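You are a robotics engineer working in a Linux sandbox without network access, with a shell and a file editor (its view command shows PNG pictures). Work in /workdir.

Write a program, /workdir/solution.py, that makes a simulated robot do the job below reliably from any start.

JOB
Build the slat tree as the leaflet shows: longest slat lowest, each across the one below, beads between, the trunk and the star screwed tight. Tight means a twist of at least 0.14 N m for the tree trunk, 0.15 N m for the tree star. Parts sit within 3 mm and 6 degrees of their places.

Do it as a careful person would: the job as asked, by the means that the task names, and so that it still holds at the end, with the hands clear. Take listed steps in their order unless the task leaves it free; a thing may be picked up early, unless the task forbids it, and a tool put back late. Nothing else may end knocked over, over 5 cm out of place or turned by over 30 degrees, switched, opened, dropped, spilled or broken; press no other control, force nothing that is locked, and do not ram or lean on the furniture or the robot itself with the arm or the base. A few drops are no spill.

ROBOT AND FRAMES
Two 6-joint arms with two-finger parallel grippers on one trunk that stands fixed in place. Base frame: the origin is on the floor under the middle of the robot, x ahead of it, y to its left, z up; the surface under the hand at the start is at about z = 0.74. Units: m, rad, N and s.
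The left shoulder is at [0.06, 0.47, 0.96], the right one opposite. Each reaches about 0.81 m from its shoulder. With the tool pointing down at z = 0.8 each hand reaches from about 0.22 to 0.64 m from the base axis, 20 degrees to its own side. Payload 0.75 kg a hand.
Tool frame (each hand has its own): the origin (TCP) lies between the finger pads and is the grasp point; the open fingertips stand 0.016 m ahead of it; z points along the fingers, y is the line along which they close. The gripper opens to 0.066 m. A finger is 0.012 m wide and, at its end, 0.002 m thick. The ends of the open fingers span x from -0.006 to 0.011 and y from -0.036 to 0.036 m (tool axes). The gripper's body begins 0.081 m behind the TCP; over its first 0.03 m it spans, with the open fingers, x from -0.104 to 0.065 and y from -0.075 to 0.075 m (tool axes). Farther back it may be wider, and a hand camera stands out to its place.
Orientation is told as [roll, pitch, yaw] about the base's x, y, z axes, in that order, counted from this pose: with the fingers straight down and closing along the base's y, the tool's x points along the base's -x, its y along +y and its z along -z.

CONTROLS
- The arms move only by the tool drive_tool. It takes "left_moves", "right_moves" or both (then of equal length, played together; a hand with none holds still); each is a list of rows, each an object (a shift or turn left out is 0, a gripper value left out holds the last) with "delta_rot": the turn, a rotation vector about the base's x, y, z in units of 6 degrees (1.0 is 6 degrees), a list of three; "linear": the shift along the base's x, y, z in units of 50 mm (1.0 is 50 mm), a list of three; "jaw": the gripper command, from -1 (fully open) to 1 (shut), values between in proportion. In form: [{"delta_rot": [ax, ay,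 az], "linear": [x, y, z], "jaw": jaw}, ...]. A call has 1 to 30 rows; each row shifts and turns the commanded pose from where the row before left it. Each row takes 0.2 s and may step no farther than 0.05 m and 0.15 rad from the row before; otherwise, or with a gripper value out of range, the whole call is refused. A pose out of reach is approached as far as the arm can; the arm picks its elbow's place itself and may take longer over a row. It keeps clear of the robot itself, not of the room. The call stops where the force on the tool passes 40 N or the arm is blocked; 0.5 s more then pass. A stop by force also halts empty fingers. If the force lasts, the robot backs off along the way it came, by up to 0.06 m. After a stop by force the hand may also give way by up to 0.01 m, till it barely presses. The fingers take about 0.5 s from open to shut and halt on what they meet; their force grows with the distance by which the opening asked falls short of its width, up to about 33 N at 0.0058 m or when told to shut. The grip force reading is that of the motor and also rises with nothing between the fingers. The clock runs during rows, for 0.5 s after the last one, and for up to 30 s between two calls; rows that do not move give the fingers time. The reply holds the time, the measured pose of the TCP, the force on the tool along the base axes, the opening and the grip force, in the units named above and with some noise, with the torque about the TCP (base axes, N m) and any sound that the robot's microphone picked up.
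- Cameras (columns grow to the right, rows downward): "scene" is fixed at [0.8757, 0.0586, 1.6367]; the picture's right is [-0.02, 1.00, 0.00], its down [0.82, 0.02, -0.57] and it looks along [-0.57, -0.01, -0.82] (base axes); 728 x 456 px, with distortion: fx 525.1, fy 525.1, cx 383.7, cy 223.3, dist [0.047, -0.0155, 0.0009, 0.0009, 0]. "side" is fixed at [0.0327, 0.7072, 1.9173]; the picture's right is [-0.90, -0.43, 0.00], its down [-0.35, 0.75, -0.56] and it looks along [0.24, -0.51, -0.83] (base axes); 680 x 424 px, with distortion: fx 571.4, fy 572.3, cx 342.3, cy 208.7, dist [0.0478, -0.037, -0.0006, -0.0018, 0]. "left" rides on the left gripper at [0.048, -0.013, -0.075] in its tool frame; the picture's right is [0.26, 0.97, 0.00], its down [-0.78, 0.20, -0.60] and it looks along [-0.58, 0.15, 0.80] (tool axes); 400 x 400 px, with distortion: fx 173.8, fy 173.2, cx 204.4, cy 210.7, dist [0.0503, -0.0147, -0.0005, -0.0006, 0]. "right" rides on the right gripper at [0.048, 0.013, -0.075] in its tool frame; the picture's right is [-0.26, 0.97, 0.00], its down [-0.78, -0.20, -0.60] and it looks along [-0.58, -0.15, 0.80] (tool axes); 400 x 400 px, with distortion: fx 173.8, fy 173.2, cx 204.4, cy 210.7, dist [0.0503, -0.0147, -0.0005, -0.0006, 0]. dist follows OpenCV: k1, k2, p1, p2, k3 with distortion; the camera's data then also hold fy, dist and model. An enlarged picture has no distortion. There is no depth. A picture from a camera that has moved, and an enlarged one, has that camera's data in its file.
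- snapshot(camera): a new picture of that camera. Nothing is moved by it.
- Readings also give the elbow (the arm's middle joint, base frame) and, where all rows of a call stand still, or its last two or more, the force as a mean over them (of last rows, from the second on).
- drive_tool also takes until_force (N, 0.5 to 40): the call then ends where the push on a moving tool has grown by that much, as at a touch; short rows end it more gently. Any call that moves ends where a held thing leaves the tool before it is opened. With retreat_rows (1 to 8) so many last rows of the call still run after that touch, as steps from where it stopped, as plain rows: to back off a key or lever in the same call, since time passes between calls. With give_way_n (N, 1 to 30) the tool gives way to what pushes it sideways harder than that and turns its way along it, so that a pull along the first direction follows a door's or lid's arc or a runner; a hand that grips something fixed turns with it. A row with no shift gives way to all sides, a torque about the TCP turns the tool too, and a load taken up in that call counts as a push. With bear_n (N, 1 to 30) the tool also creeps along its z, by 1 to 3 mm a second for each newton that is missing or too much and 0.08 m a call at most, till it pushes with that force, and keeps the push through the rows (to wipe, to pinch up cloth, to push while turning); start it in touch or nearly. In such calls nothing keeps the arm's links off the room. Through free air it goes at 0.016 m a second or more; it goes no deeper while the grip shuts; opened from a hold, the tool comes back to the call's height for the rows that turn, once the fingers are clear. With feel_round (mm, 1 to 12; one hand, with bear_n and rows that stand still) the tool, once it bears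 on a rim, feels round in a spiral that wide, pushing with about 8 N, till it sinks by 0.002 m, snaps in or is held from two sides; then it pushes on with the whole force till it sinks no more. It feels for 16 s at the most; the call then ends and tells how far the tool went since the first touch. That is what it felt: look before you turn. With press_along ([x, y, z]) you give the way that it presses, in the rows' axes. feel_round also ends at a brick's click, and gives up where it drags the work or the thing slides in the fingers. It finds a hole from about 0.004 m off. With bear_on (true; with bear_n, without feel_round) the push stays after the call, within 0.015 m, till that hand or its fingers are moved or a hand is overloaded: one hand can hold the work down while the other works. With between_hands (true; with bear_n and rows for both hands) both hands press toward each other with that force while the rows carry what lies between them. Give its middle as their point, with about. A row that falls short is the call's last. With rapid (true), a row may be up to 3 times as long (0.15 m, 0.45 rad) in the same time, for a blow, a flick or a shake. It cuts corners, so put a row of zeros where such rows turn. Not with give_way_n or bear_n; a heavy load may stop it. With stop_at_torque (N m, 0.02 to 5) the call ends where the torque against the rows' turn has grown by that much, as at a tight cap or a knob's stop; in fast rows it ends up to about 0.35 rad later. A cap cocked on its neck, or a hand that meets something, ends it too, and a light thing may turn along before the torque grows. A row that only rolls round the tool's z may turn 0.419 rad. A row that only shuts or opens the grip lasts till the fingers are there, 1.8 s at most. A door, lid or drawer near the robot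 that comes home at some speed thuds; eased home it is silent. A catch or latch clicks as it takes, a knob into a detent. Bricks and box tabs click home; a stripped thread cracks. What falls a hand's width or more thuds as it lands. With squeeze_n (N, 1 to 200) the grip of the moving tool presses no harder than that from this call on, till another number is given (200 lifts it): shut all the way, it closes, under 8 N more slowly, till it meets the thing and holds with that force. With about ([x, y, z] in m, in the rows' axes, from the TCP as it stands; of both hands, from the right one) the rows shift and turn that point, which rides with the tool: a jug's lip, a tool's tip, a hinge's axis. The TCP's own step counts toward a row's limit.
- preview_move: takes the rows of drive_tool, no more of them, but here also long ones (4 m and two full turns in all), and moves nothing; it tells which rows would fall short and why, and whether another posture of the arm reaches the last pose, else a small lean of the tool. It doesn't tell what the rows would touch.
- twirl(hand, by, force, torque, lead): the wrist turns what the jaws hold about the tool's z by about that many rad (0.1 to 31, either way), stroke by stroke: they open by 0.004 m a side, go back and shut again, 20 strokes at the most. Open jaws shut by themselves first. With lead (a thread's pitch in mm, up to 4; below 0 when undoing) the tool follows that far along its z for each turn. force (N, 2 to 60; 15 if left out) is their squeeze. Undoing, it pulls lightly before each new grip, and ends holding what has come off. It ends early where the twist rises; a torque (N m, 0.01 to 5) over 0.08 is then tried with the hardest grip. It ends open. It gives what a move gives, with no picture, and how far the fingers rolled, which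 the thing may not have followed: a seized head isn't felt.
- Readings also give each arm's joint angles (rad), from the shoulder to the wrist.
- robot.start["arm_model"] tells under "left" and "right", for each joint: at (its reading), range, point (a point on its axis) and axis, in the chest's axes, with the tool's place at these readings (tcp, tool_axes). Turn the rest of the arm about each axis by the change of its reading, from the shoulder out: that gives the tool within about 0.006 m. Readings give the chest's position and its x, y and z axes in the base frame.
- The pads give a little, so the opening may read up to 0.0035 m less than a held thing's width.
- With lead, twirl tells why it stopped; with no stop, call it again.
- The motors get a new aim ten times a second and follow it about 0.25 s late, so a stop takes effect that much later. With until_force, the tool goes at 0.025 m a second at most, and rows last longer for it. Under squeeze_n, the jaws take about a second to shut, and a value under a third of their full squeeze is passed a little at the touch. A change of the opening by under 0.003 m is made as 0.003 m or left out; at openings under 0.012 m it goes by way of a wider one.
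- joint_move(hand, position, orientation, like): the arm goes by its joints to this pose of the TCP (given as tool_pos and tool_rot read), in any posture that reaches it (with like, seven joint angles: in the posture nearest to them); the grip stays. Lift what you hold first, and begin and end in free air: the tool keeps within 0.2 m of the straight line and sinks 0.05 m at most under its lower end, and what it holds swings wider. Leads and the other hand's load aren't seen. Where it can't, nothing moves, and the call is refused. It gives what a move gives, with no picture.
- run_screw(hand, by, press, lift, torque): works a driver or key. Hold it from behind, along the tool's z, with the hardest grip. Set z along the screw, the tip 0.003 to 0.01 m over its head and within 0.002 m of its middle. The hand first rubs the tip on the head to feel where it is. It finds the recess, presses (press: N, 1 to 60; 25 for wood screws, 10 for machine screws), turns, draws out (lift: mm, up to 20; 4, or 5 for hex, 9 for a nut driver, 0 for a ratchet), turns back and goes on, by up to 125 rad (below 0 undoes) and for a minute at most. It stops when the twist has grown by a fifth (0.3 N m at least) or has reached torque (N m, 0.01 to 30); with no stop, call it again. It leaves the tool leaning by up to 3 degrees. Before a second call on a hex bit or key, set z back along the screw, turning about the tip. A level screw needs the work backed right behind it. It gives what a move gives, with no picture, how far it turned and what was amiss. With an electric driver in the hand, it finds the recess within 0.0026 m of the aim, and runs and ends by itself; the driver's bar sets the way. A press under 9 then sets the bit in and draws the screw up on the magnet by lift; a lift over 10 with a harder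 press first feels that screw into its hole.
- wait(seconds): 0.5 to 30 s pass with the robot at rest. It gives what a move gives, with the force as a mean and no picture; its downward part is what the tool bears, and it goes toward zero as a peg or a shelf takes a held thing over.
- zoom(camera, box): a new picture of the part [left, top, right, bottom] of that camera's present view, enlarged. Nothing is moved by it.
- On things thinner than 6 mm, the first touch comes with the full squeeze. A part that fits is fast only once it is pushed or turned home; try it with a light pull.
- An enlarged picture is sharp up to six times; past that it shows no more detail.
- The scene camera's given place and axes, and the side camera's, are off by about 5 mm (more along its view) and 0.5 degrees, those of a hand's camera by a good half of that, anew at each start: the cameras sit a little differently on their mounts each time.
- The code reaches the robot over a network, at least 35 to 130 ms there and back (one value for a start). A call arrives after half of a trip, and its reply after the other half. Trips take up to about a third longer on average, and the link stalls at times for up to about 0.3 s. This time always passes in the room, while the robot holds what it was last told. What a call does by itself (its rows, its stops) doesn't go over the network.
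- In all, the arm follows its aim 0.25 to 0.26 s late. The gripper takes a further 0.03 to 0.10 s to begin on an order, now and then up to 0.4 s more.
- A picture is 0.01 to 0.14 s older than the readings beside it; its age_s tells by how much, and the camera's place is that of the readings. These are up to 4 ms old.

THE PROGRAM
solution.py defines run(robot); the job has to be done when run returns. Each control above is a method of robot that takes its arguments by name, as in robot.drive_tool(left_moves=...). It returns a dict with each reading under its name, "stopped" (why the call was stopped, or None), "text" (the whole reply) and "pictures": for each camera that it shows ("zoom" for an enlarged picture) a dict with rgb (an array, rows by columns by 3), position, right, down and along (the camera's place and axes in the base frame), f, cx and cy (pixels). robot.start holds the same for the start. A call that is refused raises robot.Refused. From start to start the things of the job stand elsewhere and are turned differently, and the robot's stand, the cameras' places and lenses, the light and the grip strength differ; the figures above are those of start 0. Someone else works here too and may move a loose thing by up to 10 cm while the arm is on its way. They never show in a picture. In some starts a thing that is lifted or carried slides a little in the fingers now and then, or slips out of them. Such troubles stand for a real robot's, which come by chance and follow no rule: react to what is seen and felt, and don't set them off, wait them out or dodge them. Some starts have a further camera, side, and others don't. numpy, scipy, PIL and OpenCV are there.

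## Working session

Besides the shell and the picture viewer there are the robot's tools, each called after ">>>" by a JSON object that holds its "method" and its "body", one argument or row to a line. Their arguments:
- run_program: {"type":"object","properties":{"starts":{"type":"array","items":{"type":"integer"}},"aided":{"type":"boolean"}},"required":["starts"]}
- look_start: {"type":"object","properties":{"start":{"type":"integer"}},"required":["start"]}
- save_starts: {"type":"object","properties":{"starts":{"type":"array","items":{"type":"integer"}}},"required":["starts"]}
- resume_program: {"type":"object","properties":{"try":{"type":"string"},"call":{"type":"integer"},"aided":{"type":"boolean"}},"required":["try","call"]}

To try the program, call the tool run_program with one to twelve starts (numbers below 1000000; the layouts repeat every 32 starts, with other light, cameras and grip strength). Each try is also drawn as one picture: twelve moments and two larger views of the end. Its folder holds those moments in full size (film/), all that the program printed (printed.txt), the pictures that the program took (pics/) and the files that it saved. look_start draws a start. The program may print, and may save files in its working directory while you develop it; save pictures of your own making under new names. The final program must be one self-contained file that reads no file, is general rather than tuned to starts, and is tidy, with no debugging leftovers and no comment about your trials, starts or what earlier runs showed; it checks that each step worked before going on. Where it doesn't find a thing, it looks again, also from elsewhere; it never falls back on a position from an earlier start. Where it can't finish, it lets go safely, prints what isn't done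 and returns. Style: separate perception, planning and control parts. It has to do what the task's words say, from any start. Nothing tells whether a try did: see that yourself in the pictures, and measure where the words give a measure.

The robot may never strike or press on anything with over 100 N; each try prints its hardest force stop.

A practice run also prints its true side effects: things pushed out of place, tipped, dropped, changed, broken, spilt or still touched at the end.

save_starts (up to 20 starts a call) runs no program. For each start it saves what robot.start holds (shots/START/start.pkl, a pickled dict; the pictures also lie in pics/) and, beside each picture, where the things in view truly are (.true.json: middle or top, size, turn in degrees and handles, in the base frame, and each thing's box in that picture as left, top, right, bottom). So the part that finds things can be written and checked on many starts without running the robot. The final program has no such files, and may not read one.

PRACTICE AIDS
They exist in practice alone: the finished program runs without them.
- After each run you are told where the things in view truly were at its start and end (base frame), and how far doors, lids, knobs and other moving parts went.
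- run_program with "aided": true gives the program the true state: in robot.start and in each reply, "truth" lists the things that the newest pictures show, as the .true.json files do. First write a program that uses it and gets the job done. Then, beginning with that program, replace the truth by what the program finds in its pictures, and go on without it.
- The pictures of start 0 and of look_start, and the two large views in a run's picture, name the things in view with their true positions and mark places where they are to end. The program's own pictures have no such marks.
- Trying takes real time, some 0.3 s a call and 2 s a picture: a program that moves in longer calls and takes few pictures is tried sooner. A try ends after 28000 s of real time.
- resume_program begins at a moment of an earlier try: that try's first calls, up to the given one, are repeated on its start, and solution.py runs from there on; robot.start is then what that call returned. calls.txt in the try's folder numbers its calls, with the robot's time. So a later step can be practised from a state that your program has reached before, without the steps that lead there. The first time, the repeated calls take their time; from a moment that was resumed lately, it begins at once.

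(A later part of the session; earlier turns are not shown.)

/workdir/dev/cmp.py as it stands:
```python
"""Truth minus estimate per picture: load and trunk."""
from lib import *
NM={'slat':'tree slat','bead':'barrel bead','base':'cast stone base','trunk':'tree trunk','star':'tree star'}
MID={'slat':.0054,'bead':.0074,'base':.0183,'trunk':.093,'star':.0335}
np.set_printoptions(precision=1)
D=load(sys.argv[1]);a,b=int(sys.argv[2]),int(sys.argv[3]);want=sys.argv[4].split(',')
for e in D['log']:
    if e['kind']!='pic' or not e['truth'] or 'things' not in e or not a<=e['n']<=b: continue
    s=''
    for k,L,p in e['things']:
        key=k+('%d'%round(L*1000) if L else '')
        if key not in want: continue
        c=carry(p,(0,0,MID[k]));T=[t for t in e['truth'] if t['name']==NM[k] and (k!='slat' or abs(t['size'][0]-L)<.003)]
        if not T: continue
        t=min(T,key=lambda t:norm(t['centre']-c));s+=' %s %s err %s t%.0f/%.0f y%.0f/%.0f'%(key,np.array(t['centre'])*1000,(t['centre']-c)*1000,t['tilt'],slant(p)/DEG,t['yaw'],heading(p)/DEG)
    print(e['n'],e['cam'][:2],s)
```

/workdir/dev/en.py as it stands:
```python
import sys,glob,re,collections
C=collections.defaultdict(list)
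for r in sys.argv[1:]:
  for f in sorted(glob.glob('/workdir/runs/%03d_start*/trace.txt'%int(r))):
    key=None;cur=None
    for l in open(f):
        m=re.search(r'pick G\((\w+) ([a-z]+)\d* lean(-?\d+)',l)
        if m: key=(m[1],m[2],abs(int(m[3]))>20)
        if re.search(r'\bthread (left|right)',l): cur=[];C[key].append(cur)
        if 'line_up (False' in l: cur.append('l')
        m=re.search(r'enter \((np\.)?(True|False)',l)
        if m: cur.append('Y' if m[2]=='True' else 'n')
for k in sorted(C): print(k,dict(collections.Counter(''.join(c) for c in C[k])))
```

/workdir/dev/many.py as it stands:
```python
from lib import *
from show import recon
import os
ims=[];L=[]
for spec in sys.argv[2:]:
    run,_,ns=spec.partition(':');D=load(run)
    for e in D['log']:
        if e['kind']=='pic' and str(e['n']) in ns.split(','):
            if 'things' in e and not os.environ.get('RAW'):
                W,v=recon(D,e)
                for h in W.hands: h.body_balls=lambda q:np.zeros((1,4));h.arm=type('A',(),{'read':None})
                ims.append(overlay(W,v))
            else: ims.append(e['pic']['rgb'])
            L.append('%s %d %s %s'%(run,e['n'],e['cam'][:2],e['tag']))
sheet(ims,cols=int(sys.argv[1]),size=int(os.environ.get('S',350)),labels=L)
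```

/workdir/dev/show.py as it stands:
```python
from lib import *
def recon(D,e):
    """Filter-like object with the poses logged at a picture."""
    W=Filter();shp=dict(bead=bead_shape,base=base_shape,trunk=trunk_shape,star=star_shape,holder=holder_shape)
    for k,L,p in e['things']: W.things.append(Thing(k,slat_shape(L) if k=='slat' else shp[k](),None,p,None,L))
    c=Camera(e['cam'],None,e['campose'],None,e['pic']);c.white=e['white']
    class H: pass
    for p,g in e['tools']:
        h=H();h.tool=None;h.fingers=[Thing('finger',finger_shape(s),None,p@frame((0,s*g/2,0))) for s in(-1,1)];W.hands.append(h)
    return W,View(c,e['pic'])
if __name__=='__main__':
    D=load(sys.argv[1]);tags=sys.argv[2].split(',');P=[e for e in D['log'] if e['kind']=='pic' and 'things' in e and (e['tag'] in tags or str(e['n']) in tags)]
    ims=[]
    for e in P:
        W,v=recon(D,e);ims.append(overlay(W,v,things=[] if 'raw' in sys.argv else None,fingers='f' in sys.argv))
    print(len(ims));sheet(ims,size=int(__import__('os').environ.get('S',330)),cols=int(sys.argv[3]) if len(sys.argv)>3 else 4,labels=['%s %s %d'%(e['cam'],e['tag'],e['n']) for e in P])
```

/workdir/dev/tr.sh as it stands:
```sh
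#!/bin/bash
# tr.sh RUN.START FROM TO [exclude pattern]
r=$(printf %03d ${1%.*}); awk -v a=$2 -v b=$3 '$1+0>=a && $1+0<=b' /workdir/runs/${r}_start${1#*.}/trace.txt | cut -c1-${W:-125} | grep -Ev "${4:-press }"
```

>>> {"method": "run_program", "body": {
  "starts": [50,52,56,57,60,62,63,64,65,67,68,69],
  "aided": true
}}

```text
start 50: the program ran to its end; ended at 1409 s after 889 calls; force stops 0; side effects: none; picture: runs/026_start50/film.png
truly, at the start (base frame, m): cast stone base middle [0.388, 0.093, 0.758], turned -126.0 degrees; tree slat middle [0.36, 0.311, 0.745], turned -93.0 degrees; barrel bead middle [0.249, 0.027, 0.747], turned -145.0 degrees; tree slat middle [0.548, 0.198, 0.745], turned -108.0 degrees; barrel bead middle [0.353, -0.104, 0.747], turned -160.0 degrees; tree slat middle [0.24, 0.316, 0.745], turned -89.0 degrees; barrel bead middle [0.235, -0.09, 0.747], turned -58.0 degrees; tree slat middle [0.482, 0.317, 0.745], turned -91.0 degrees; barrel bead middle [0.474, -0.199, 0.747], turned 139.0 degrees; tree slat middle [0.286, 0.326, 0.745], turned -89.0 degrees; barrel bead middle [0.217, -0.157, 0.747], turned -149.0 degrees; tree slat middle [0.43, 0.285, 0.745], turned -112.0 degrees; tree trunk middle [0.497, -0.034, 0.838], turned -160.0 degrees; tree star middle [0.525, -0.109, 0.781], turned -70.0 degrees; trunk holder middle [0.511, -0.071, 0.748], turned -70.0 degrees; ring quarter middle [0.381, -0.335, 0.749], turned -88.0 degrees
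truly, at the end (base frame, m): cast stone base middle [0.319, -0.038, 0.758], turned -150.0 degrees; tree slat middle [0.318, -0.037, 0.805], turned 135.0 degrees; barrel bead middle [0.319, -0.038, 0.895], turned -106.0 degrees; tree slat middle [0.319, -0.038, 0.831], turned -135.0 degrees; barrel bead middle [0.318, -0.037, 0.869], turned -165.0 degrees; tree slat middle [0.318, -0.037, 0.856], turned 134.0 degrees; barrel bead middle [0.319, -0.037, 0.921], turned -7.0 degrees; tree slat middle [0.319, -0.037, 0.882], turned 43.0 degrees; barrel bead middle [0.318, -0.038, 0.844], turned -163.0 degrees; tree slat middle [0.319, -0.037, 0.908], turned 132.0 degrees; barrel bead middle [0.319, -0.037, 0.818], turned 149.0 degrees; tree slat middle [0.319, -0.038, 0.934], turned 45.0 degrees; tree trunk middle [0.319, -0.038, 0.858], turned -146.0 degrees; tree star middle [0.319, -0.038, 0.973], turned 156.0 degrees; ring quarter middle [0.381, -0.335, 0.749], turned -88.0 degrees; ring quarter middle [0.276, -0.335, 0.749], turned -92.0 degrees
The tree is built.
calls 889 sim 1408 real 2235 cpu 83

start 52: the program ran to its end; ended at 295 s after 159 calls; force stops 0; side effects: none; picture: runs/026_start52/film.png
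truly, at the start (base frame, m): cast stone base middle [0.478, -0.031, 0.758], turned 12.0 degrees; tree slat middle [0.411, 0.172, 0.745], turned -93.0 degrees; barrel bead middle [0.28, -0.087, 0.747], turned 143.0 degrees; tree slat middle [0.58, 0.183, 0.745], turned -92.0 degrees; barrel bead middle [0.426, -0.169, 0.747], turned -179.0 degrees; tree slat middle [0.288, 0.132, 0.745], turned -70.0 degrees; barrel bead middle [0.382, -0.095, 0.747], turned -142.0 degrees; tree slat middle [0.507, 0.225, 0.745], turned -87.0 degrees; barrel bead middle [0.298, -0.161, 0.747], turned -164.0 degrees; tree slat middle [0.359, 0.129, 0.745], turned -85.0 degrees; barrel bead middle [0.316, -0.311, 0.747], turned -89.0 degrees; tree slat middle [0.46, 0.215, 0.745], turned 84.0 degrees; tree trunk middle [0.499, -0.169, 0.838], turned -154.0 degrees; tree star middle [0.534, -0.241, 0.781], turned -64.0 degrees; trunk holder middle [0.517, -0.205, 0.748], turned -64.0 degrees; ring quarter middle [0.326, -0.435, 0.749], turned -92.0 degrees
truly, at the end (base frame, m): cast stone base middle [0.478, -0.031, 0.758], turned 12.0 degrees; tree slat middle [0.411, 0.172, 0.745], turned -93.0 degrees; barrel bead middle [0.346, -0.214, 0.747], turned 111.0 degrees; tree slat middle [0.58, 0.183, 0.745], turned -92.0 degrees; barrel bead middle [0.426, -0.169, 0.747], turned -179.0 degrees; tree slat middle [0.288, 0.132, 0.745], turned -70.0 degrees; barrel bead middle [0.387, -0.193, 0.747], turned -167.0 degrees; tree slat middle [0.507, 0.225, 0.745], turned -87.0 degrees; barrel bead middle [0.298, -0.161, 0.747], turned -164.0 degrees; tree slat middle [0.359, 0.129, 0.745], turned -85.0 degrees; barrel bead middle [0.316, -0.311, 0.747], turned -89.0 degrees; tree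 slat middle [0.46, 0.215, 0.745], turned 84.0 degrees; tree trunk middle [0.499, -0.169, 0.838], turned -154.0 degrees; tree star middle [0.534, -0.241, 0.781], turned -64.0 degrees; ring quarter middle [0.326, -0.435, 0.749], turned -92.0 degrees; ring quarter middle [0.431, -0.435, 0.749], turned -88.0 degrees
To set the base within reach: the bead is not where it was
To set the base within reach: the base is not where it was
To set the base within reach: the base is not where it was
To set the base within reach: the base is not where it was
To set the base within reach: the base is not where it was
To set the base within reach: the base is not where it was
To set the base within reach: the base is not where it was
Not done: set the base within reach; put the trunk on the base; screw the trunk tight; thread slat 1; thread bead 1; thread slat 2; set slat 2 across; thread bead 2; thread slat 3; set slat 3 across; thread bead 3; thread slat 4; set slat 4 across; thread bead 4; thread slat 5; set slat 5 across; thread bead 5; thread slat 6; set slat 6 across; check the slats; put the star on; screw the star tight; check the tree
calls 159 sim 295 real 251 cpu 47

start 56: the program ran to its end; ended at 1394 s after 842 calls; force stops 0; side effects: none; picture: runs/026_start56/film.png
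truly, at the start (base frame, m): cast stone base middle [0.479, 0.035, 0.758], turned -13.0 degrees; tree slat middle [0.464, 0.31, 0.745], turned -82.0 degrees; barrel bead middle [0.504, -0.13, 0.747], turned 64.0 degrees; tree slat middle [0.629, 0.26, 0.745], turned -94.0 degrees; barrel bead middle [0.397, -0.062, 0.747], turned 47.0 degrees; tree slat middle [0.33, 0.325, 0.745], turned -83.0 degrees; barrel bead middle [0.48, -0.176, 0.747], turned -150.0 degrees; tree slat middle [0.572, 0.279, 0.745], turned -98.0 degrees; barrel bead middle [0.399, -0.138, 0.747], turned -176.0 degrees; tree slat middle [0.396, 0.259, 0.745], turned -98.0 degrees; barrel bead middle [0.383, -0.213, 0.747], turned -67.0 degrees; tree slat middle [0.521, 0.29, 0.745], turned -94.0 degrees; tree trunk middle [0.608, -0.062, 0.838], turned 174.0 degrees; tree star middle [0.599, -0.142, 0.781], turned -96.0 degrees; trunk holder middle [0.603, -0.102, 0.748], turned -96.0 degrees; ring quarter middle [0.376, -0.335, 0.749], turned -92.0 degrees
truly, at the end (base frame, m): cast stone base middle [0.336, -0.054, 0.758], turned -34.0 degrees; tree slat middle [0.336, -0.055, 0.805], turned 142.0 degrees; barrel bead middle [0.337, -0.054, 0.869], turned 78.0 degrees; tree slat middle [0.336, -0.055, 0.831], turned -129.0 degrees; barrel bead middle [0.336, -0.054, 0.921], turned -3.0 degrees; tree slat middle [0.336, -0.055, 0.857], turned 141.0 degrees; barrel bead middle [0.336, -0.054, 0.895], turned -148.0 degrees; tree slat middle [0.336, -0.054, 0.882], turned -128.0 degrees; barrel bead middle [0.336, -0.055, 0.818], turned 169.0 degrees; tree slat middle [0.336, -0.054, 0.908], turned 139.0 degrees; barrel bead middle [0.336, -0.055, 0.844], turned -50.0 degrees; tree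 slat middle [0.336, -0.054, 0.934], turned 52.0 degrees; tree trunk middle [0.336, -0.054, 0.858], turned -166.0 degrees; tree star middle [0.336, -0.054, 0.973], turned -22.0 degrees; ring quarter middle [0.376, -0.335, 0.749], turned -92.0 degrees; ring quarter middle [0.481, -0.335, 0.749], turned -88.0 degrees
The tree is built.
calls 842 sim 1390 real 2303 cpu 80

start 57: the program ran to its end; ended at 1476 s after 930 calls; force stops 0; side effects: none; picture: runs/026_start57/film.png
truly, at the start (base frame, m): cast stone base middle [0.357, 0.017, 0.758], turned 178.0 degrees; tree slat middle [0.46, 0.211, 0.745], turned -95.0 degrees; barrel bead middle [0.351, -0.159, 0.747], turned 111.0 degrees; tree slat middle [0.646, 0.143, 0.745], turned -87.0 degrees; barrel bead middle [0.402, -0.108, 0.747], turned 167.0 degrees; tree slat middle [0.346, 0.182, 0.745], turned -106.0 degrees; barrel bead middle [0.365, -0.215, 0.747], turned -177.0 degrees; tree slat middle [0.582, 0.21, 0.745], turned -101.0 degrees; barrel bead middle [0.439, -0.164, 0.747], turned -153.0 degrees; tree slat middle [0.406, 0.211, 0.745], turned -89.0 degrees; barrel bead middle [0.444, -0.277, 0.747], turned -179.0 degrees; tree slat middle [0.518, 0.084, 0.745], turned -87.0 degrees; tree trunk middle [0.61, -0.041, 0.838], turned 176.0 degrees; tree star middle [0.605, -0.121, 0.781], turned -94.0 degrees; trunk holder middle [0.607, -0.081, 0.748], turned -94.0 degrees; ring quarter middle [0.376, -0.435, 0.749], turned -92.0 degrees
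truly, at the end (base frame, m): cast stone base middle [0.339, -0.045, 0.758], turned 176.0 degrees; tree slat middle [0.339, -0.045, 0.805], turned 145.0 degrees; barrel bead middle [0.339, -0.045, 0.818], turned 122.0 degrees; tree slat middle [0.339, -0.045, 0.831], turned -126.0 degrees; barrel bead middle [0.339, -0.045, 0.921], turned 125.0 degrees; tree slat middle [0.339, -0.045, 0.856], turned 143.0 degrees; barrel bead middle [0.339, -0.045, 0.869], turned -168.0 degrees; tree slat middle [0.34, -0.045, 0.882], turned -124.0 degrees; barrel bead middle [0.339, -0.045, 0.844], turned -141.0 degrees; tree slat middle [0.339, -0.045, 0.908], turned -36.0 degrees; barrel bead middle [0.339, -0.045, 0.895], turned -146.0 degrees; tree slat middle [0.339, -0.045, 0.934], turned -125.0 degrees; tree trunk middle [0.339, -0.045, 0.858], turned 161.0 degrees; tree star middle [0.339, -0.045, 0.973], turned -18.0 degrees; ring quarter middle [0.376, -0.435, 0.749], turned -92.0 degrees; ring quarter middle [0.481, -0.436, 0.749], turned -88.0 degrees
To thread slat 5: the slat is not where it was
The tree is built.
calls 930 sim 1472 real 2394 cpu 100

start 60: the program ran to its end; ended at 1281 s after 785 calls; force stops 0; side effects: none; picture: runs/026_start60/film.png
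truly, at the start (base frame, m): cast stone base middle [0.399, -0.025, 0.758], turned -31.0 degrees; tree slat middle [0.412, 0.169, 0.745], turned -86.0 degrees; barrel bead middle [0.435, -0.173, 0.747], turned 180.0 degrees; tree slat middle [0.582, 0.07, 0.745], turned -90.0 degrees; barrel bead middle [0.305, -0.187, 0.747], turned 179.0 degrees; tree slat middle [0.282, 0.046, 0.745], turned -95.0 degrees; barrel bead middle [0.347, -0.23, 0.747], turned 148.0 degrees; tree slat middle [0.528, 0.121, 0.745], turned -101.0 degrees; barrel bead middle [0.425, -0.308, 0.747], turned -168.0 degrees; tree slat middle [0.36, 0.167, 0.745], turned -85.0 degrees; barrel bead middle [0.287, -0.334, 0.747], turned -19.0 degrees; tree slat middle [0.475, 0.143, 0.745], turned -96.0 degrees; tree trunk middle [0.495, -0.207, 0.838], turned 178.0 degrees; tree star middle [0.491, -0.287, 0.781], turned -92.0 degrees; trunk holder middle [0.493, -0.247, 0.748], turned -92.0 degrees; ring quarter middle [0.326, -0.485, 0.749], turned -92.0 degrees
truly, at the end (base frame, m): cast stone base middle [0.343, -0.038, 0.758], turned -36.0 degrees; tree slat middle [0.344, -0.038, 0.805], turned 140.0 degrees; barrel bead middle [0.343, -0.039, 0.844], turned -143.0 degrees; tree slat middle [0.343, -0.039, 0.831], turned -130.0 degrees; barrel bead middle [0.344, -0.038, 0.818], turned -151.0 degrees; tree slat middle [0.343, -0.039, 0.857], turned -42.0 degrees; barrel bead middle [0.343, -0.038, 0.869], turned 169.0 degrees; tree slat middle [0.344, -0.038, 0.882], turned -129.0 degrees; barrel bead middle [0.343, -0.039, 0.895], turned -101.0 degrees; tree slat middle [0.343, -0.039, 0.908], turned 139.0 degrees; barrel bead middle [0.344, -0.039, 0.921], turned 99.0 degrees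; tree slat middle [0.343, -0.039, 0.934], turned -126.0 degrees; tree trunk middle [0.343, -0.038, 0.858], turned -17.0 degrees; tree star middle [0.343, -0.038, 0.973], turned -10.0 degrees; ring quarter middle [0.326, -0.485, 0.749], turned -92.0 degrees; trunk holder middle [0.491, -0.249, 0.748], turned -93.0 degrees
To thread slat 3: the right hand has no free way
The tree is built.
calls 785 sim 1280 real 2119 cpu 85

start 62: the program ran to its end; ended at 1264 s after 805 calls; force stops 0; side effects: none; picture: runs/026_start62/film.png
truly, at the start (base frame, m): cast stone base middle [0.373, -0.107, 0.758], turned 61.0 degrees; tree slat middle [0.359, 0.145, 0.745], turned -87.0 degrees; barrel bead middle [0.231, -0.136, 0.747], turned 36.0 degrees; tree slat middle [0.546, 0.086, 0.745], turned -82.0 degrees; barrel bead middle [0.474, -0.138, 0.747], turned -162.0 degrees; tree slat middle [0.242, 0.152, 0.745], turned 112.0 degrees; barrel bead middle [0.272, -0.148, 0.747], turned 180.0 degrees; tree slat middle [0.471, 0.189, 0.745], turned -95.0 degrees; barrel bead middle [0.36, -0.217, 0.747], turned -159.0 degrees; tree slat middle [0.308, 0.188, 0.745], turned -90.0 degrees; barrel bead middle [0.296, -0.356, 0.747], turned -178.0 degrees; tree slat middle [0.405, 0.177, 0.745], turned -91.0 degrees; tree trunk middle [0.483, -0.267, 0.838], turned 178.0 degrees; tree star middle [0.48, -0.347, 0.781], turned -92.0 degrees; trunk holder middle [0.482, -0.307, 0.748], turned -92.0 degrees; ring quarter middle [0.381, -0.485, 0.749], turned -88.0 degrees
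truly, at the end (base frame, m): cast stone base middle [0.334, -0.041, 0.758], turned 51.0 degrees; tree slat middle [0.334, -0.041, 0.805], turned 130.0 degrees; barrel bead middle [0.334, -0.041, 0.844], turned 21.0 degrees; tree slat middle [0.334, -0.041, 0.831], turned -139.0 degrees; barrel bead middle [0.334, -0.041, 0.869], turned -159.0 degrees; tree slat middle [0.334, -0.041, 0.856], turned 130.0 degrees; barrel bead middle [0.334, -0.041, 0.818], turned -123.0 degrees; tree slat middle [0.333, -0.041, 0.882], turned -138.0 degrees; barrel bead middle [0.334, -0.041, 0.895], turned -152.0 degrees; tree slat middle [0.333, -0.041, 0.908], turned 129.0 degrees; barrel bead middle [0.333, -0.041, 0.921], turned 93.0 degrees; tree slat middle [0.334, -0.041, 0.934], turned -138.0 degrees; tree trunk middle [0.334, -0.041, 0.858], turned -17.0 degrees; tree star middle [0.334, -0.041, 0.973], turned -26.0 degrees; ring quarter middle [0.276, -0.485, 0.749], turned -92.0 degrees; trunk holder middle [0.479, -0.308, 0.748], turned -93.0 degrees
To thread bead 5: the bead is not where it was
The tree is built.
calls 805 sim 1261 real 2116 cpu 79

start 63: the program ran to its end; ended at 1445 s after 930 calls; force stops 0; side effects: none; picture: runs/026_start63/film.png
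truly, at the start (base frame, m): cast stone base middle [0.565, 0.026, 0.758], turned -152.0 degrees; tree slat middle [0.519, 0.272, 0.745], turned -84.0 degrees; barrel bead middle [0.41, 0.034, 0.747], turned 159.0 degrees; tree slat middle [0.696, 0.228, 0.745], turned -76.0 degrees; barrel bead middle [0.533, -0.142, 0.747], turned 177.0 degrees; tree slat middle [0.383, 0.23, 0.745], turned -87.0 degrees; barrel bead middle [0.507, -0.092, 0.747], turned -171.0 degrees; tree slat middle [0.621, 0.273, 0.745], turned -92.0 degrees; barrel bead middle [0.517, -0.231, 0.747], turned -146.0 degrees; tree slat middle [0.459, 0.247, 0.745], turned -92.0 degrees; barrel bead middle [0.474, -0.24, 0.747], turned 178.0 degrees; tree slat middle [0.575, 0.282, 0.745], turned -94.0 degrees; tree trunk middle [0.642, -0.115, 0.838], turned 179.0 degrees; tree star middle [0.641, -0.195, 0.781], turned -91.0 degrees
truly, at the end (base frame, m): cast stone base middle [0.405, -0.092, 0.758], turned -171.0 degrees; tree slat middle [0.405, -0.092, 0.805], turned -111.0 degrees; barrel bead middle [0.404, -0.092, 0.818], turned 154.0 degrees; tree slat middle [0.405, -0.092, 0.831], turned -21.0 degrees; barrel bead middle [0.404, -0.092, 0.844], turned 169.0 degrees; tree slat middle [0.405, -0.092, 0.857], turned 69.0 degrees; barrel bead middle [0.405, -0.092, 0.895], turned -85.0 degrees; tree slat middle [0.405, -0.092, 0.882], turned -20.0 degrees; barrel bead middle [0.404, -0.092, 0.921], turned -12.0 degrees; tree slat middle [0.404, -0.092, 0.908], turned 69.0 degrees; barrel bead middle [0.405, -0.092, 0.869], turned -165.0 degrees; tree slat middle [0.405, -0.092, 0.934], turned -19.0 degrees; tree trunk middle [0.405, -0.092, 0.858], turned -138.0 degrees; tree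 star middle [0.405, -0.092, 0.973], turned -30.0 degrees; ring quarter middle [0.426, -0.385, 0.749], turned -92.0 degrees
To thread bead 4: the fingers missed the bead
The tree is built.
calls 930 sim 1442 real 2220 cpu 90

start 64: the program ran to its end; ended at 1354 s after 861 calls; force stops 0; side effects: none; picture: runs/026_start64/film.png
truly, at the start (base frame, m): cast stone base middle [0.321, 0.051, 0.758], turned -18.0 degrees; tree slat middle [0.409, 0.259, 0.745], turned -92.0 degrees; barrel bead middle [0.447, 0.049, 0.747], turned 112.0 degrees; tree slat middle [0.596, 0.254, 0.745], turned -97.0 degrees; barrel bead middle [0.337, -0.078, 0.747], turned 45.0 degrees; tree slat middle [0.293, 0.213, 0.745], turned -88.0 degrees; barrel bead middle [0.305, -0.151, 0.747], turned 150.0 degrees; tree slat middle [0.53, 0.166, 0.745], turned -81.0 degrees; barrel bead middle [0.438, -0.248, 0.747], turned -175.0 degrees; tree slat middle [0.358, 0.183, 0.745], turned -94.0 degrees; barrel bead middle [0.396, -0.268, 0.747], turned -148.0 degrees; tree slat middle [0.47, 0.27, 0.745], turned -71.0 degrees; tree trunk middle [0.513, -0.091, 0.838], turned 170.0 degrees; tree star middle [0.5, -0.17, 0.781], turned -100.0 degrees; trunk holder middle [0.507, -0.131, 0.748], turned -100.0 degrees; ring quarter middle [0.326, -0.385, 0.749], turned -92.0 degrees
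truly, at the end (base frame, m): cast stone base middle [0.342, -0.048, 0.758], turned -37.0 degrees; tree slat middle [0.342, -0.048, 0.805], turned 135.0 degrees; barrel bead middle [0.342, -0.047, 0.844], turned 99.0 degrees; tree slat middle [0.343, -0.047, 0.831], turned -136.0 degrees; barrel bead middle [0.343, -0.047, 0.921], turned 18.0 degrees; tree slat middle [0.342, -0.047, 0.857], turned 136.0 degrees; barrel bead middle [0.343, -0.047, 0.818], turned 132.0 degrees; tree slat middle [0.342, -0.047, 0.882], turned -134.0 degrees; barrel bead middle [0.342, -0.047, 0.869], turned -176.0 degrees; tree slat middle [0.343, -0.047, 0.908], turned 134.0 degrees; barrel bead middle [0.343, -0.047, 0.895], turned -141.0 degrees; tree slat middle [0.343, -0.048, 0.934], turned 45.0 degrees; tree trunk middle [0.342, -0.048, 0.858], turned -167.0 degrees; tree star middle [0.342, -0.048, 0.973], turned -29.0 degrees; ring quarter middle [0.326, -0.385, 0.749], turned -92.0 degrees; ring quarter middle [0.431, -0.385, 0.749], turned -88.0 degrees
The tree is built.
calls 861 sim 1351 real 2347 cpu 95

start 65: the program ran to its end; ended at 1406 s after 935 calls; force stops 0; side effects: none; picture: runs/026_start65/film.png
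truly, at the start (base frame, m): cast stone base middle [0.48, -0.001, 0.758], turned -13.0 degrees; tree slat middle [0.366, 0.242, 0.745], turned -88.0 degrees; barrel bead middle [0.322, -0.066, 0.747], turned -98.0 degrees; tree slat middle [0.535, 0.253, 0.745], turned -98.0 degrees; barrel bead middle [0.389, -0.077, 0.747], turned 170.0 degrees; tree slat middle [0.258, 0.13, 0.745], turned -90.0 degrees; barrel bead middle [0.428, -0.242, 0.747], turned -169.0 degrees; tree slat middle [0.466, 0.243, 0.745], turned -88.0 degrees; barrel bead middle [0.333, -0.128, 0.747], turned -171.0 degrees; tree slat middle [0.289, 0.292, 0.745], turned -61.0 degrees; barrel bead middle [0.353, -0.2, 0.747], turned -115.0 degrees; tree slat middle [0.413, 0.223, 0.745], turned -98.0 degrees; tree trunk middle [0.501, -0.161, 0.838], turned -175.0 degrees; tree star middle [0.507, -0.241, 0.781], turned -85.0 degrees; trunk holder middle [0.504, -0.201, 0.748], turned -85.0 degrees; ring quarter middle [0.276, -0.385, 0.749], turned -92.0 degrees
truly, at the end (base frame, m): cast stone base middle [0.317, -0.035, 0.758], turned -35.0 degrees; tree slat middle [0.317, -0.035, 0.805], turned 131.0 degrees; barrel bead middle [0.317, -0.036, 0.884], turned -109.0 degrees; tree slat middle [0.317, -0.035, 0.83], turned 40.0 degrees; barrel bead middle [0.317, -0.035, 0.91], turned 142.0 degrees; tree slat middle [0.257, 0.13, 0.745], turned -90.0 degrees; barrel bead middle [0.317, -0.035, 0.858], turned -179.0 degrees; tree slat middle [0.317, -0.035, 0.871], turned 41.0 degrees; barrel bead middle [0.317, -0.035, 0.818], turned 175.0 degrees; tree slat middle [0.318, -0.036, 0.897], turned 133.0 degrees; barrel bead middle [0.317, -0.035, 0.843], turned -83.0 degrees;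 tree slat middle [0.317, -0.036, 0.923], turned 45.0 degrees; tree trunk middle [0.317, -0.035, 0.858], turned -165.0 degrees; tree star middle [0.317, -0.035, 0.973], turned 0.0 degrees; ring quarter middle [0.276, -0.385, 0.749], turned -92.0 degrees; ring quarter middle [0.381, -0.385, 0.749], turned -88.0 degrees
To thread slat 3: the slat slipped out of the left hand
To check the tree: not all slats are to be seen in their places
To check the tree: not all slats are to be seen in their places
To check the tree: not all slats are to be seen in their places
To check the tree: not all slats are to be seen in their places
To check the tree: not all slats are to be seen in their places
To check the tree: not all slats are to be seen in their places
To check the tree: not all slats are to be seen in their places
Not done: check the tree
calls 935 sim 1363 real 2593 cpu 143

start 67: the program ran to its end; ended at 1305 s after 845 calls; force stops 0; side effects: none; picture: runs/026_start67/film.png
truly, at the start (base frame, m): cast stone base middle [0.437, 0.06, 0.758], turned -148.0 degrees; tree slat middle [0.413, 0.256, 0.745], turned -92.0 degrees; barrel bead middle [0.406, -0.038, 0.747], turned -168.0 degrees; tree slat middle [0.595, 0.14, 0.745], turned -104.0 degrees; barrel bead middle [0.29, -0.062, 0.747], turned 147.0 degrees; tree slat middle [0.278, 0.199, 0.745], turned -100.0 degrees; barrel bead middle [0.467, -0.058, 0.747], turned 175.0 degrees; tree slat middle [0.53, 0.25, 0.745], turned -91.0 degrees; barrel bead middle [0.426, -0.112, 0.747], turned 146.0 degrees; tree slat middle [0.339, 0.256, 0.745], turned -87.0 degrees; barrel bead middle [0.46, -0.241, 0.747], turned -53.0 degrees; tree slat middle [0.472, 0.247, 0.745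], turned -59.0 degrees; tree trunk middle [0.556, -0.157, 0.838], turned 178.0 degrees; tree star middle [0.553, -0.237, 0.781], turned -92.0 degrees; trunk holder middle [0.554, -0.197, 0.748], turned -92.0 degrees; ring quarter middle [0.326, -0.385, 0.749], turned -92.0 degrees
truly, at the end (base frame, m): cast stone base middle [0.314, -0.033, 0.758], turned -177.0 degrees; tree slat middle [0.315, -0.033, 0.805], turned 135.0 degrees; barrel bead middle [0.314, -0.033, 0.921], turned 156.0 degrees; tree slat middle [0.315, -0.033, 0.831], turned -133.0 degrees; barrel bead middle [0.314, -0.033, 0.895], turned 146.0 degrees; tree slat middle [0.314, -0.033, 0.857], turned 135.0 degrees; barrel bead middle [0.314, -0.033, 0.844], turned 155.0 degrees; tree slat middle [0.314, -0.033, 0.882], turned -135.0 degrees; barrel bead middle [0.315, -0.033, 0.818], turned -112.0 degrees; tree slat middle [0.314, -0.033, 0.908], turned 137.0 degrees; barrel bead middle [0.314, -0.033, 0.869], turned -34.0 degrees; tree slat middle [0.314, -0.033, 0.934], turned 48.0 degrees; tree trunk middle [0.314, -0.033, 0.858], turned -161.0 degrees; tree star middle [0.314, -0.033, 0.973], turned -30.0 degrees; ring quarter middle [0.326, -0.385, 0.749], turned -92.0 degrees; ring quarter middle [0.431, -0.385, 0.749], turned -88.0 degrees
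The tree is built.
calls 845 sim 1301 real 2125 cpu 80

start 68: the program ran to its end; ended at 1326 s after 816 calls; force stops 0; side effects: none; picture: runs/026_start68/film.png
truly, at the start (base frame, m): cast stone base middle [0.308, -0.024, 0.758], turned -102.0 degrees; tree slat middle [0.408, 0.215, 0.745], turned -88.0 degrees; barrel bead middle [0.398, -0.036, 0.747], turned 55.0 degrees; tree slat middle [0.575, 0.282, 0.745], turned -88.0 degrees; barrel bead middle [0.443, -0.066, 0.747], turned 44.0 degrees; tree slat middle [0.285, 0.181, 0.745], turned -94.0 degrees; barrel bead middle [0.428, -0.111, 0.747], turned 146.0 degrees; tree slat middle [0.532, 0.273, 0.745], turned -91.0 degrees; barrel bead middle [0.395, -0.223, 0.747], turned -170.0 degrees; tree slat middle [0.337, 0.202, 0.745], turned -91.0 degrees; barrel bead middle [0.408, -0.164, 0.747], turned -161.0 degrees; tree slat middle [0.453, 0.259, 0.745], turned -91.0 degrees; tree trunk middle [0.519, -0.098, 0.838], turned -157.0 degrees; tree star middle [0.55, -0.171, 0.781], turned -67.0 degrees; trunk holder middle [0.534, -0.134, 0.748], turned -67.0 degrees; ring quarter middle [0.326, -0.385, 0.749], turned -92.0 degrees
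truly, at the end (base frame, m): cast stone base middle [0.311, -0.022, 0.758], turned -104.0 degrees; tree slat middle [0.312, -0.021, 0.805], turned -37.0 degrees; barrel bead middle [0.311, -0.022, 0.921], turned 10.0 degrees; tree slat middle [0.312, -0.021, 0.831], turned -125.0 degrees; barrel bead middle [0.312, -0.021, 0.818], turned 69.0 degrees; tree slat middle [0.311, -0.022, 0.856], turned 144.0 degrees; barrel bead middle [0.311, -0.022, 0.844], turned 160.0 degrees; tree slat middle [0.311, -0.022, 0.882], turned 52.0 degrees; barrel bead middle [0.311, -0.022, 0.895], turned -150.0 degrees; tree slat middle [0.311, -0.022, 0.908], turned -38.0 degrees; barrel bead middle [0.311, -0.022, 0.869], turned -146.0 degrees; tree slat middle [0.312, -0.022, 0.934], turned 49.0 degrees; tree trunk middle [0.311, -0.022, 0.858], turned -138.0 degrees; tree star middle [0.311, -0.022, 0.973], turned 158.0 degrees; ring quarter middle [0.326, -0.385, 0.749], turned -92.0 degrees; ring quarter middle [0.431, -0.385, 0.749], turned -88.0 degrees
To thread slat 5: the slat is not where it was
The tree is built.
calls 816 sim 1323 real 2219 cpu 91

start 69: the program ran to its end; ended at 643 s after 406 calls; force stops 0; side effects: none; picture: runs/026_start69/film.png
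truly, at the start (base frame, m): cast stone base middle [0.391, 0.109, 0.758], turned 140.0 degrees; tree slat middle [0.369, 0.332, 0.745], turned -94.0 degrees; barrel bead middle [0.271, 0.012, 0.747], turned 168.0 degrees; tree slat middle [0.526, 0.356, 0.745], turned -86.0 degrees; barrel bead middle [0.395, -0.025, 0.747], turned -154.0 degrees; tree slat middle [0.253, 0.225, 0.745], turned -85.0 degrees; barrel bead middle [0.3, -0.066, 0.747], turned 156.0 degrees; tree slat middle [0.47, 0.363, 0.745], turned -86.0 degrees; barrel bead middle [0.334, -0.005, 0.747], turned -21.0 degrees; tree slat middle [0.311, 0.305, 0.745], turned -97.0 degrees; barrel bead middle [0.242, -0.097, 0.747], turned -148.0 degrees; tree slat middle [0.434, 0.233, 0.745], turned -115.0 degrees; tree trunk middle [0.493, -0.059, 0.838], turned 168.0 degrees; tree star middle [0.476, -0.138, 0.781], turned -102.0 degrees; trunk holder middle [0.484, -0.098, 0.748], turned -102.0 degrees; ring quarter middle [0.381, -0.285, 0.749], turned -88.0 degrees
truly, at the end (base frame, m): cast stone base middle [0.331, -0.089, 0.758], turned 125.0 degrees; tree slat middle [0.369, 0.332, 0.745], turned -94.0 degrees; barrel bead middle [0.271, 0.012, 0.747], turned 168.0 degrees; tree slat middle [0.526, 0.356, 0.745], turned -86.0 degrees; barrel bead middle [0.42, -0.012, 0.747], turned -137.0 degrees; tree slat middle [0.253, 0.225, 0.745], turned -85.0 degrees; barrel bead middle [0.255, 0.064, 0.747], turned 160.0 degrees; tree slat middle [0.47, 0.363, 0.745], turned -86.0 degrees; barrel bead middle [0.299, 0.041, 0.747], turned -20.0 degrees; tree slat middle [0.311, 0.305, 0.745], turned -97.0 degrees; barrel bead middle [0.289, 0.058, 0.747], turned 64.0 degrees; tree slat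 middle [0.434, 0.233, 0.745], turned -115.0 degrees; tree trunk middle [0.359, 0.082, 0.833], turned -165.0 degrees; tree star middle [0.475, -0.138, 0.781], turned -102.0 degrees; ring quarter middle [0.276, -0.285, 0.749], turned -92.0 degrees; ring quarter middle [0.381, -0.285, 0.749], turned -88.0 degrees
To put the trunk on the base: the trunk does not go over its pin
To put the trunk on the base: the left hand has no free way
To put the trunk on the base: the left hand has no free way
To put the trunk on the base: the left hand has no free way
To put the trunk on the base: the left hand has no free way
To put the trunk on the base: the left hand has no free way
To put the trunk on the base: the left hand has no free way
Not done: put the trunk on the base; screw the trunk tight; thread slat 1; thread bead 1; thread slat 2; set slat 2 across; thread bead 2; thread slat 3; set slat 3 across; thread bead 3; thread slat 4; set slat 4 across; thread bead 4; thread slat 5; set slat 5 across; thread bead 5; thread slat 6; set slat 6 across; check the slats; put the star on; screw the star tight; check the tree
calls 406 sim 643 real 673 cpu 119
```

```bash
cd /workdir; rm -rf runs/026_*/pics; cd dev; python en.py 26 2>&1 | tail -8; W=150 ./tr.sh 26.52 0 112 "press |^$" | grep -n "" | sed -n '1,200p' | grep -E "BA|ba[0-9]|again|pick|SETBACK" | cut -d: -f2- | sed -E 's/ (sl|SL|be|BE|ho|st|tr)[0-9][?!]?//g' | tail -32
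```

```text
('left', 'slat', True) {'Y': 46, 'nY': 2, 'lY': 2, 'llY': 1}
('right', 'bead', False) {'Y': 46}
('right', 'bead', True) {'Y': 2}
('right', 'slat', False) {'': 1, 'Y': 1}
('right', 'slat', True) {'Y': 2}
('right', 'star', False) {'Y': 10}
('right', 'trunk', False) {'Y': 1, 'lY': 2}
('right', 'trunk', True) {'Y': 3, 'lY': 4, 'nnnl': 1}
  45    90      again(46)
  65   125   pick G(right bead lean0 off0 c0.00)
  68   128    . ri 1.5mm 0.4deg HO0 BA5 0.4s
  68   128      again(45)
  70   131    . ri 1.4mm 0.2deg HO0 ba6 0.3s
  76   139    . ri 0.5mm 0.1deg HO1 ba6 TR3 0.4s
  77   139    . riz 0.1mm 0.0deg BA5 0.2s
  88   160   pick G(right base lean15 off0 c0.13)
  91   165    . ri 0.0mm 0.0deg HO0 BA2 0.2s
  91   165      again ba6(51)
  92   165    . riz 0.0mm 0.0deg BA3 0.1s
  92   165      again BA5(16)
  92   165    . ri 0.0mm 0.0deg HO0 BA1 0.3s
  92   165    SETBACK the base is not where it was
  92   165   look_again
  96   175    . si 0.3mm 0.0deg ba9 0.3s
  97   175    . scz 0.3mm 0.0deg ba9 0.4s
  98   175    . scz 0.4mm 0.0deg ba9 0.2s
  99   175    . scz 0.2mm 0.0deg ba9 0.2s
 100   175    . scz 0.4mm 0.0deg ba9 0.2s
 101   182   pick G(right base lean15 off0 c0.13)
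 104   189    . ri 0.0mm 0.0deg HO0 BA3 0.2s
 104   189      again BA4(-20)
 105   189    . riz 0.0mm 0.0deg BA2 0.1s
 105   189      again BA5(19)
 105   189    . ri 0.0mm 0.0deg HO0 BA3 0.1s
 105   189    SETBACK the base is not where it was
 105   189   look_again
 109   199    . si 0.3mm 0.0deg ba9 0.3s
 110   199    . scz 0.1mm 0.0deg ba9 0.5s
 111   199    . scz 0.3mm 0.0deg ba9 0.2s
 112   199    . scz 0.2mm 0.0deg ba9 0.3s
```

```bash
cd /workdir/dev; W=150 ./tr.sh 26.52 0 48 "press |^$" | grep -E " ri |again|pick|SETBACK|survey" | cut -c1-110; python many.py 4 26.52:21,23,25,27,33,45,68,91
```

```text
   0     0  survey
  21    44   . ri 36.0mm 5.1deg ho9 ba9 be9 be9 be9 be9 st9 tr9 BE0 BE0 0.4s
  23    47   . ri 4.2mm 0.7deg ho9 ba9 be9 be9 be8 be9 0.2s
  25    51   . ri 0.0mm 0.0deg HO0 BA5 BE0 BE0 BE1 BE0 BE1 ST0 TR4 SL4 SL0 SL0 BE0 0.4s
  27    56   . ri 6.5mm 0.9deg BA2 BE0 BE0 BE0 BE0 SL0 ho9 sl7 be9 be9 be9 be9 0.5s
  29    64   pick G(right bead lean0 off0 c0.00)
  32    69    . ri 9.6mm 0.3deg ho8 ba6 BE0 ho9 be9 be9 be9 0.4s
  32    69      again BE0(-27)
  33    69      again BE0(-122)
  33    69    . ri 1.4mm 0.2deg ho9 ba7 BE0 ho9 be9 be9 be9 0.3s
  33    69    SETBACK the bead is not where it was
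  33    69   look_again
  42    85   pick G(right bead lean0 off0 c0.00)
  45    90    . ri 0.5mm 0.4deg HO0 BA3 SL5 sl7? sl8 SL1 BE0 BE1 BE0 0.5s
  45    90      again be9(46)
  47    93    . ri 1.0mm 0.2deg SL5 sl7? sl9 SL0 BE0 BE4 be9 0.5s
```

View /workdir/dev/a.png

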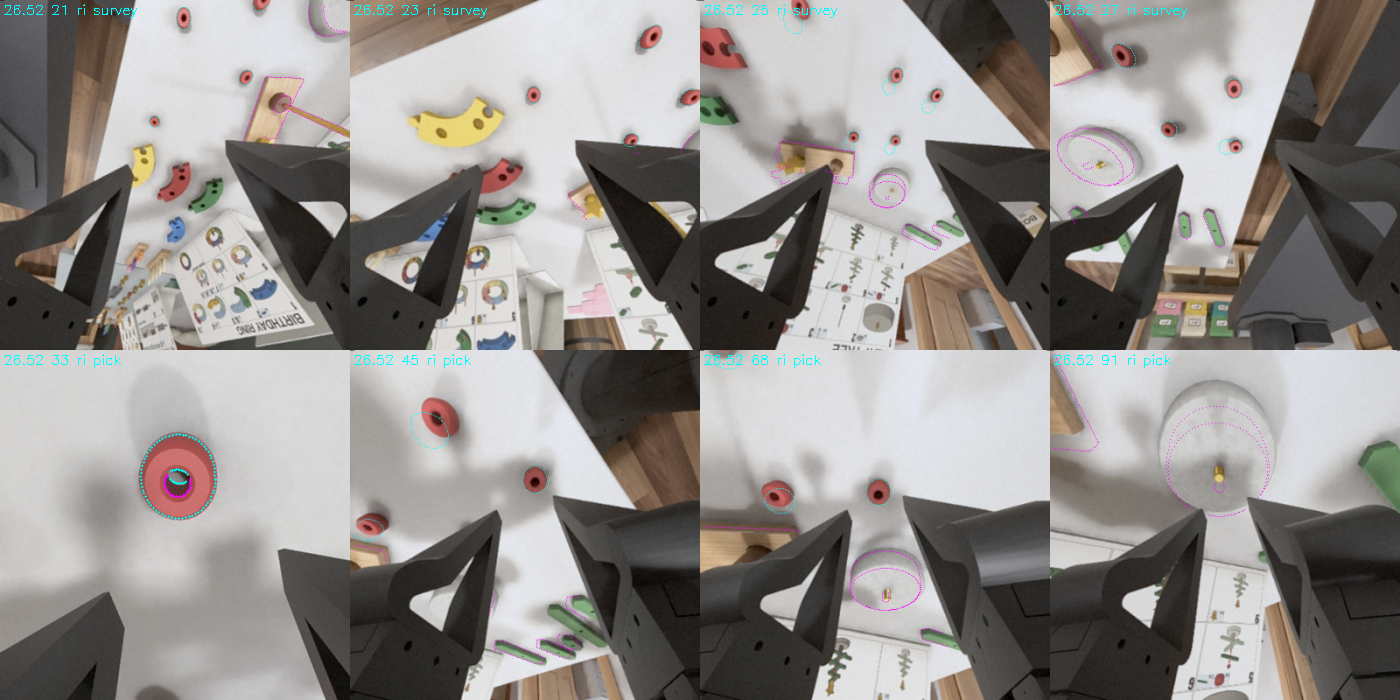

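```bash
cd /workdir/dev; W=150 ./tr.sh 25.52 0 28 "press |^$" | grep -E " ri | le " | cut -c1-110;  W=150 ./tr.sh 26.52 0 20 "press |^$" | cut -c1-120; python cmp.py 26.52 21 21 bead,base,trunk,star,holder | cut -c1-100; grep -h "^ *2[01] .* \. ri" ../runs/02[56]*/trace.txt | awk '{printf "%s/%s ",$5,$6}'
```

```text
  11    19   . le 8.2mm 1.3deg sl9 sl9 sl9 sl8 sl9 sl8 0.2s
  13    23   . le 4.2mm 0.5deg sl9 sl9 sl9 sl9 sl9 sl9 0.2s
  15    26   . le 6.1mm 0.3deg ho9 ba9 sl9 sl9 sl9 tr9 sl9 sl9 sl9 0.3s
  17    30   . le 1.6mm 0.1deg ba9 sl9 sl9 sl7 be9 be9 be9 0.2s
  21    41   . ri 4.2mm 5.0deg ho9 ba9 be9 be9 be9 be9 st9 tr9 0.2s
  23    45   . ri 1.6mm 0.5deg ho9 ba9 be9 be9 be9 be9 st8 0.2s
  25    48   . ri 1.4mm 0.1deg ho9 ba9 sl9? be9 be9 be9 be9 be9 st9 tr9 sl9? sl9? sl9? 0.3s
  27    53   . ri 3.1mm 0.1deg ho9 ba9 sl9 sl9 be9 be9 be9 be9 sl9 0.2s
   0     0  survey
   0     0   . sc 0.0mm 0.0deg  0.0s
   0     0   . si 10.3mm 0.6deg ho9 ba9 sl9? sl9? sl9? be9 be9 be9 be9 be9 st8 tr9 0.3s
   4     9   . sc 1.0mm 0.1deg ho9 ba9 sl9 sl9 sl9 be9 be9 be9 be9 be9 st8 tr9 sl9? 0.3s
   4     9   . si 1.9mm 0.1deg ho9 ba9 sl9? sl9? sl9? be9 be9 be9 be9 be9 st9 tr9 sl9? sl9? sl9? 0.3s
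   5     9   . scz 12.8mm 0.3deg ho9 ba9 sl8 sl8 SL5 be9 be9 be9 be9 be9 st9 tr9 0.5s
   6     9   . scz 1.9mm 0.1deg ho9 ba9 sl9 sl8! be9 be9 be9 tr9 sl9 sl9 sl8! 0.3s
   7     9   . scz 1.3mm 0.1deg ho9 ba9 sl8 sl9 be9 be9 be9 be9 st9 tr9 sl8 sl9 SL5 0.5s
   8     9   . scz 0.8mm 0.1deg ba9 sl9 sl8! tr9 sl9 sl9 0.2s
  11    19   . le 28.2mm 2.3deg sl9 sl9 sl9 sl9 sl9 0.2s
  13    23   . le 13.7mm 1.4deg BA4 sl9 sl9 sl9 sl9 sl9 sl9 0.4s
  15    27   . le 0.0mm 0.0deg HO1 BA5 SL0 SL0 BE0 BE0 BE0 ST0 TR3 SL0 SL0 SL0 SL0 0.3s
  17    32   . le 0.0mm 0.0deg HO0 BA5 SL0 SL0 BE0 BE0 BE0 SL5 SL5 SL5 0.8s
4.6mm/2.5deg 11.7mm/6.1deg 6.5mm/2.6deg 1.6mm/2.8deg 8.1mm/1.5deg 4.2mm/5.0deg 4.5mm/1.5deg 6.5mm/2.3deg 8.4mm/4.0deg 8.3mm/5.2deg 6.3mm/3.9deg 8.6mm/3.3deg 6.7mm/2.4deg 36.0mm/5.1deg 8.6mm/3.9deg 9.3mm/5.3deg 11.7mm/3.2deg 5.6mm/1.7deg 4.9mm/2.9deg 8.8mm/3.0deg 10.7mm/2.0deg 2.3mm/4.3deg 16.2mm/6.2deg 16.3mm/0.8deg Traceback (most recent call last):
  File "/workdir/dev/cmp.py", line 13, in <module>
    c=carry(p,(0,0,MID[k]));T=[t for t in e['truth'] if t['name']==NM[k] and (k!='slat' or abs(t['size'][0]-L)<.003)]
                   ~~~^^^
KeyError: 'holder'
```

```bash
cd /workdir/dev; W=150 ./tr.sh 25.52 0 8 "press |^$" | cut -c1-120; python cmp.py 26.52 4 5 base,trunk,star,slat190,slat165,slat140,slat115,slat90,slat65 | cut -c1-100;  S=520 python many.py 2 26.52:4,5
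```

```text
   0     0  survey
   0     0   . sc 0.0mm 0.0deg  0.0s
   0     0   . si 10.5mm 0.6deg ho9 ba9 sl9? sl9? sl9? be9 be9 be9 be9 be9 st8 tr9 0.3s
   4    10   . sc 0.6mm 0.1deg ho9 ba9 sl9 sl9 sl9 be9 be9 be9 be9 be9 st8 tr9 sl9? 0.3s
   4    10   . si 1.8mm 0.1deg ho9 ba9 sl9? sl9? sl9? be9 be9 be9 be9 be9 st9 tr9 sl9? sl9? sl9? 0.3s
   5    10   . scz 4.3mm 0.2deg ho9 ba9 sl8 sl8 sl7 be9 be9 be9 be9 be9 st9 tr9 0.3s
   6    10   . scz 2.5mm 0.2deg ho9 ba9 sl8 sl9 sl8! be9 be9 tr9 sl9! sl8 sl9 0.3s
   7    10   . scz 3.3mm 0.2deg ho9 ba9 sl9 sl9 sl9 be9 be9 be9 be9 st9 tr9 sl9 sl9 sl9 0.3s
   8    10   . scz 1.7mm 0.1deg ba9 sl8! sl8 sl8 tr9 sl9 sl8 sl9 0.2s
4 si  base [478. -31. 758.] err [ -7.9 -25.2  -0.3] t0/0 y12/0 slat140 [288. 132. 745.] err [ -5.7 -
5 sc  base [478. -31. 758.] err [-15.4 -39.2  -0.3] t0/0 y12/1 slat140 [288. 132. 745.] err [-12.4 -
```

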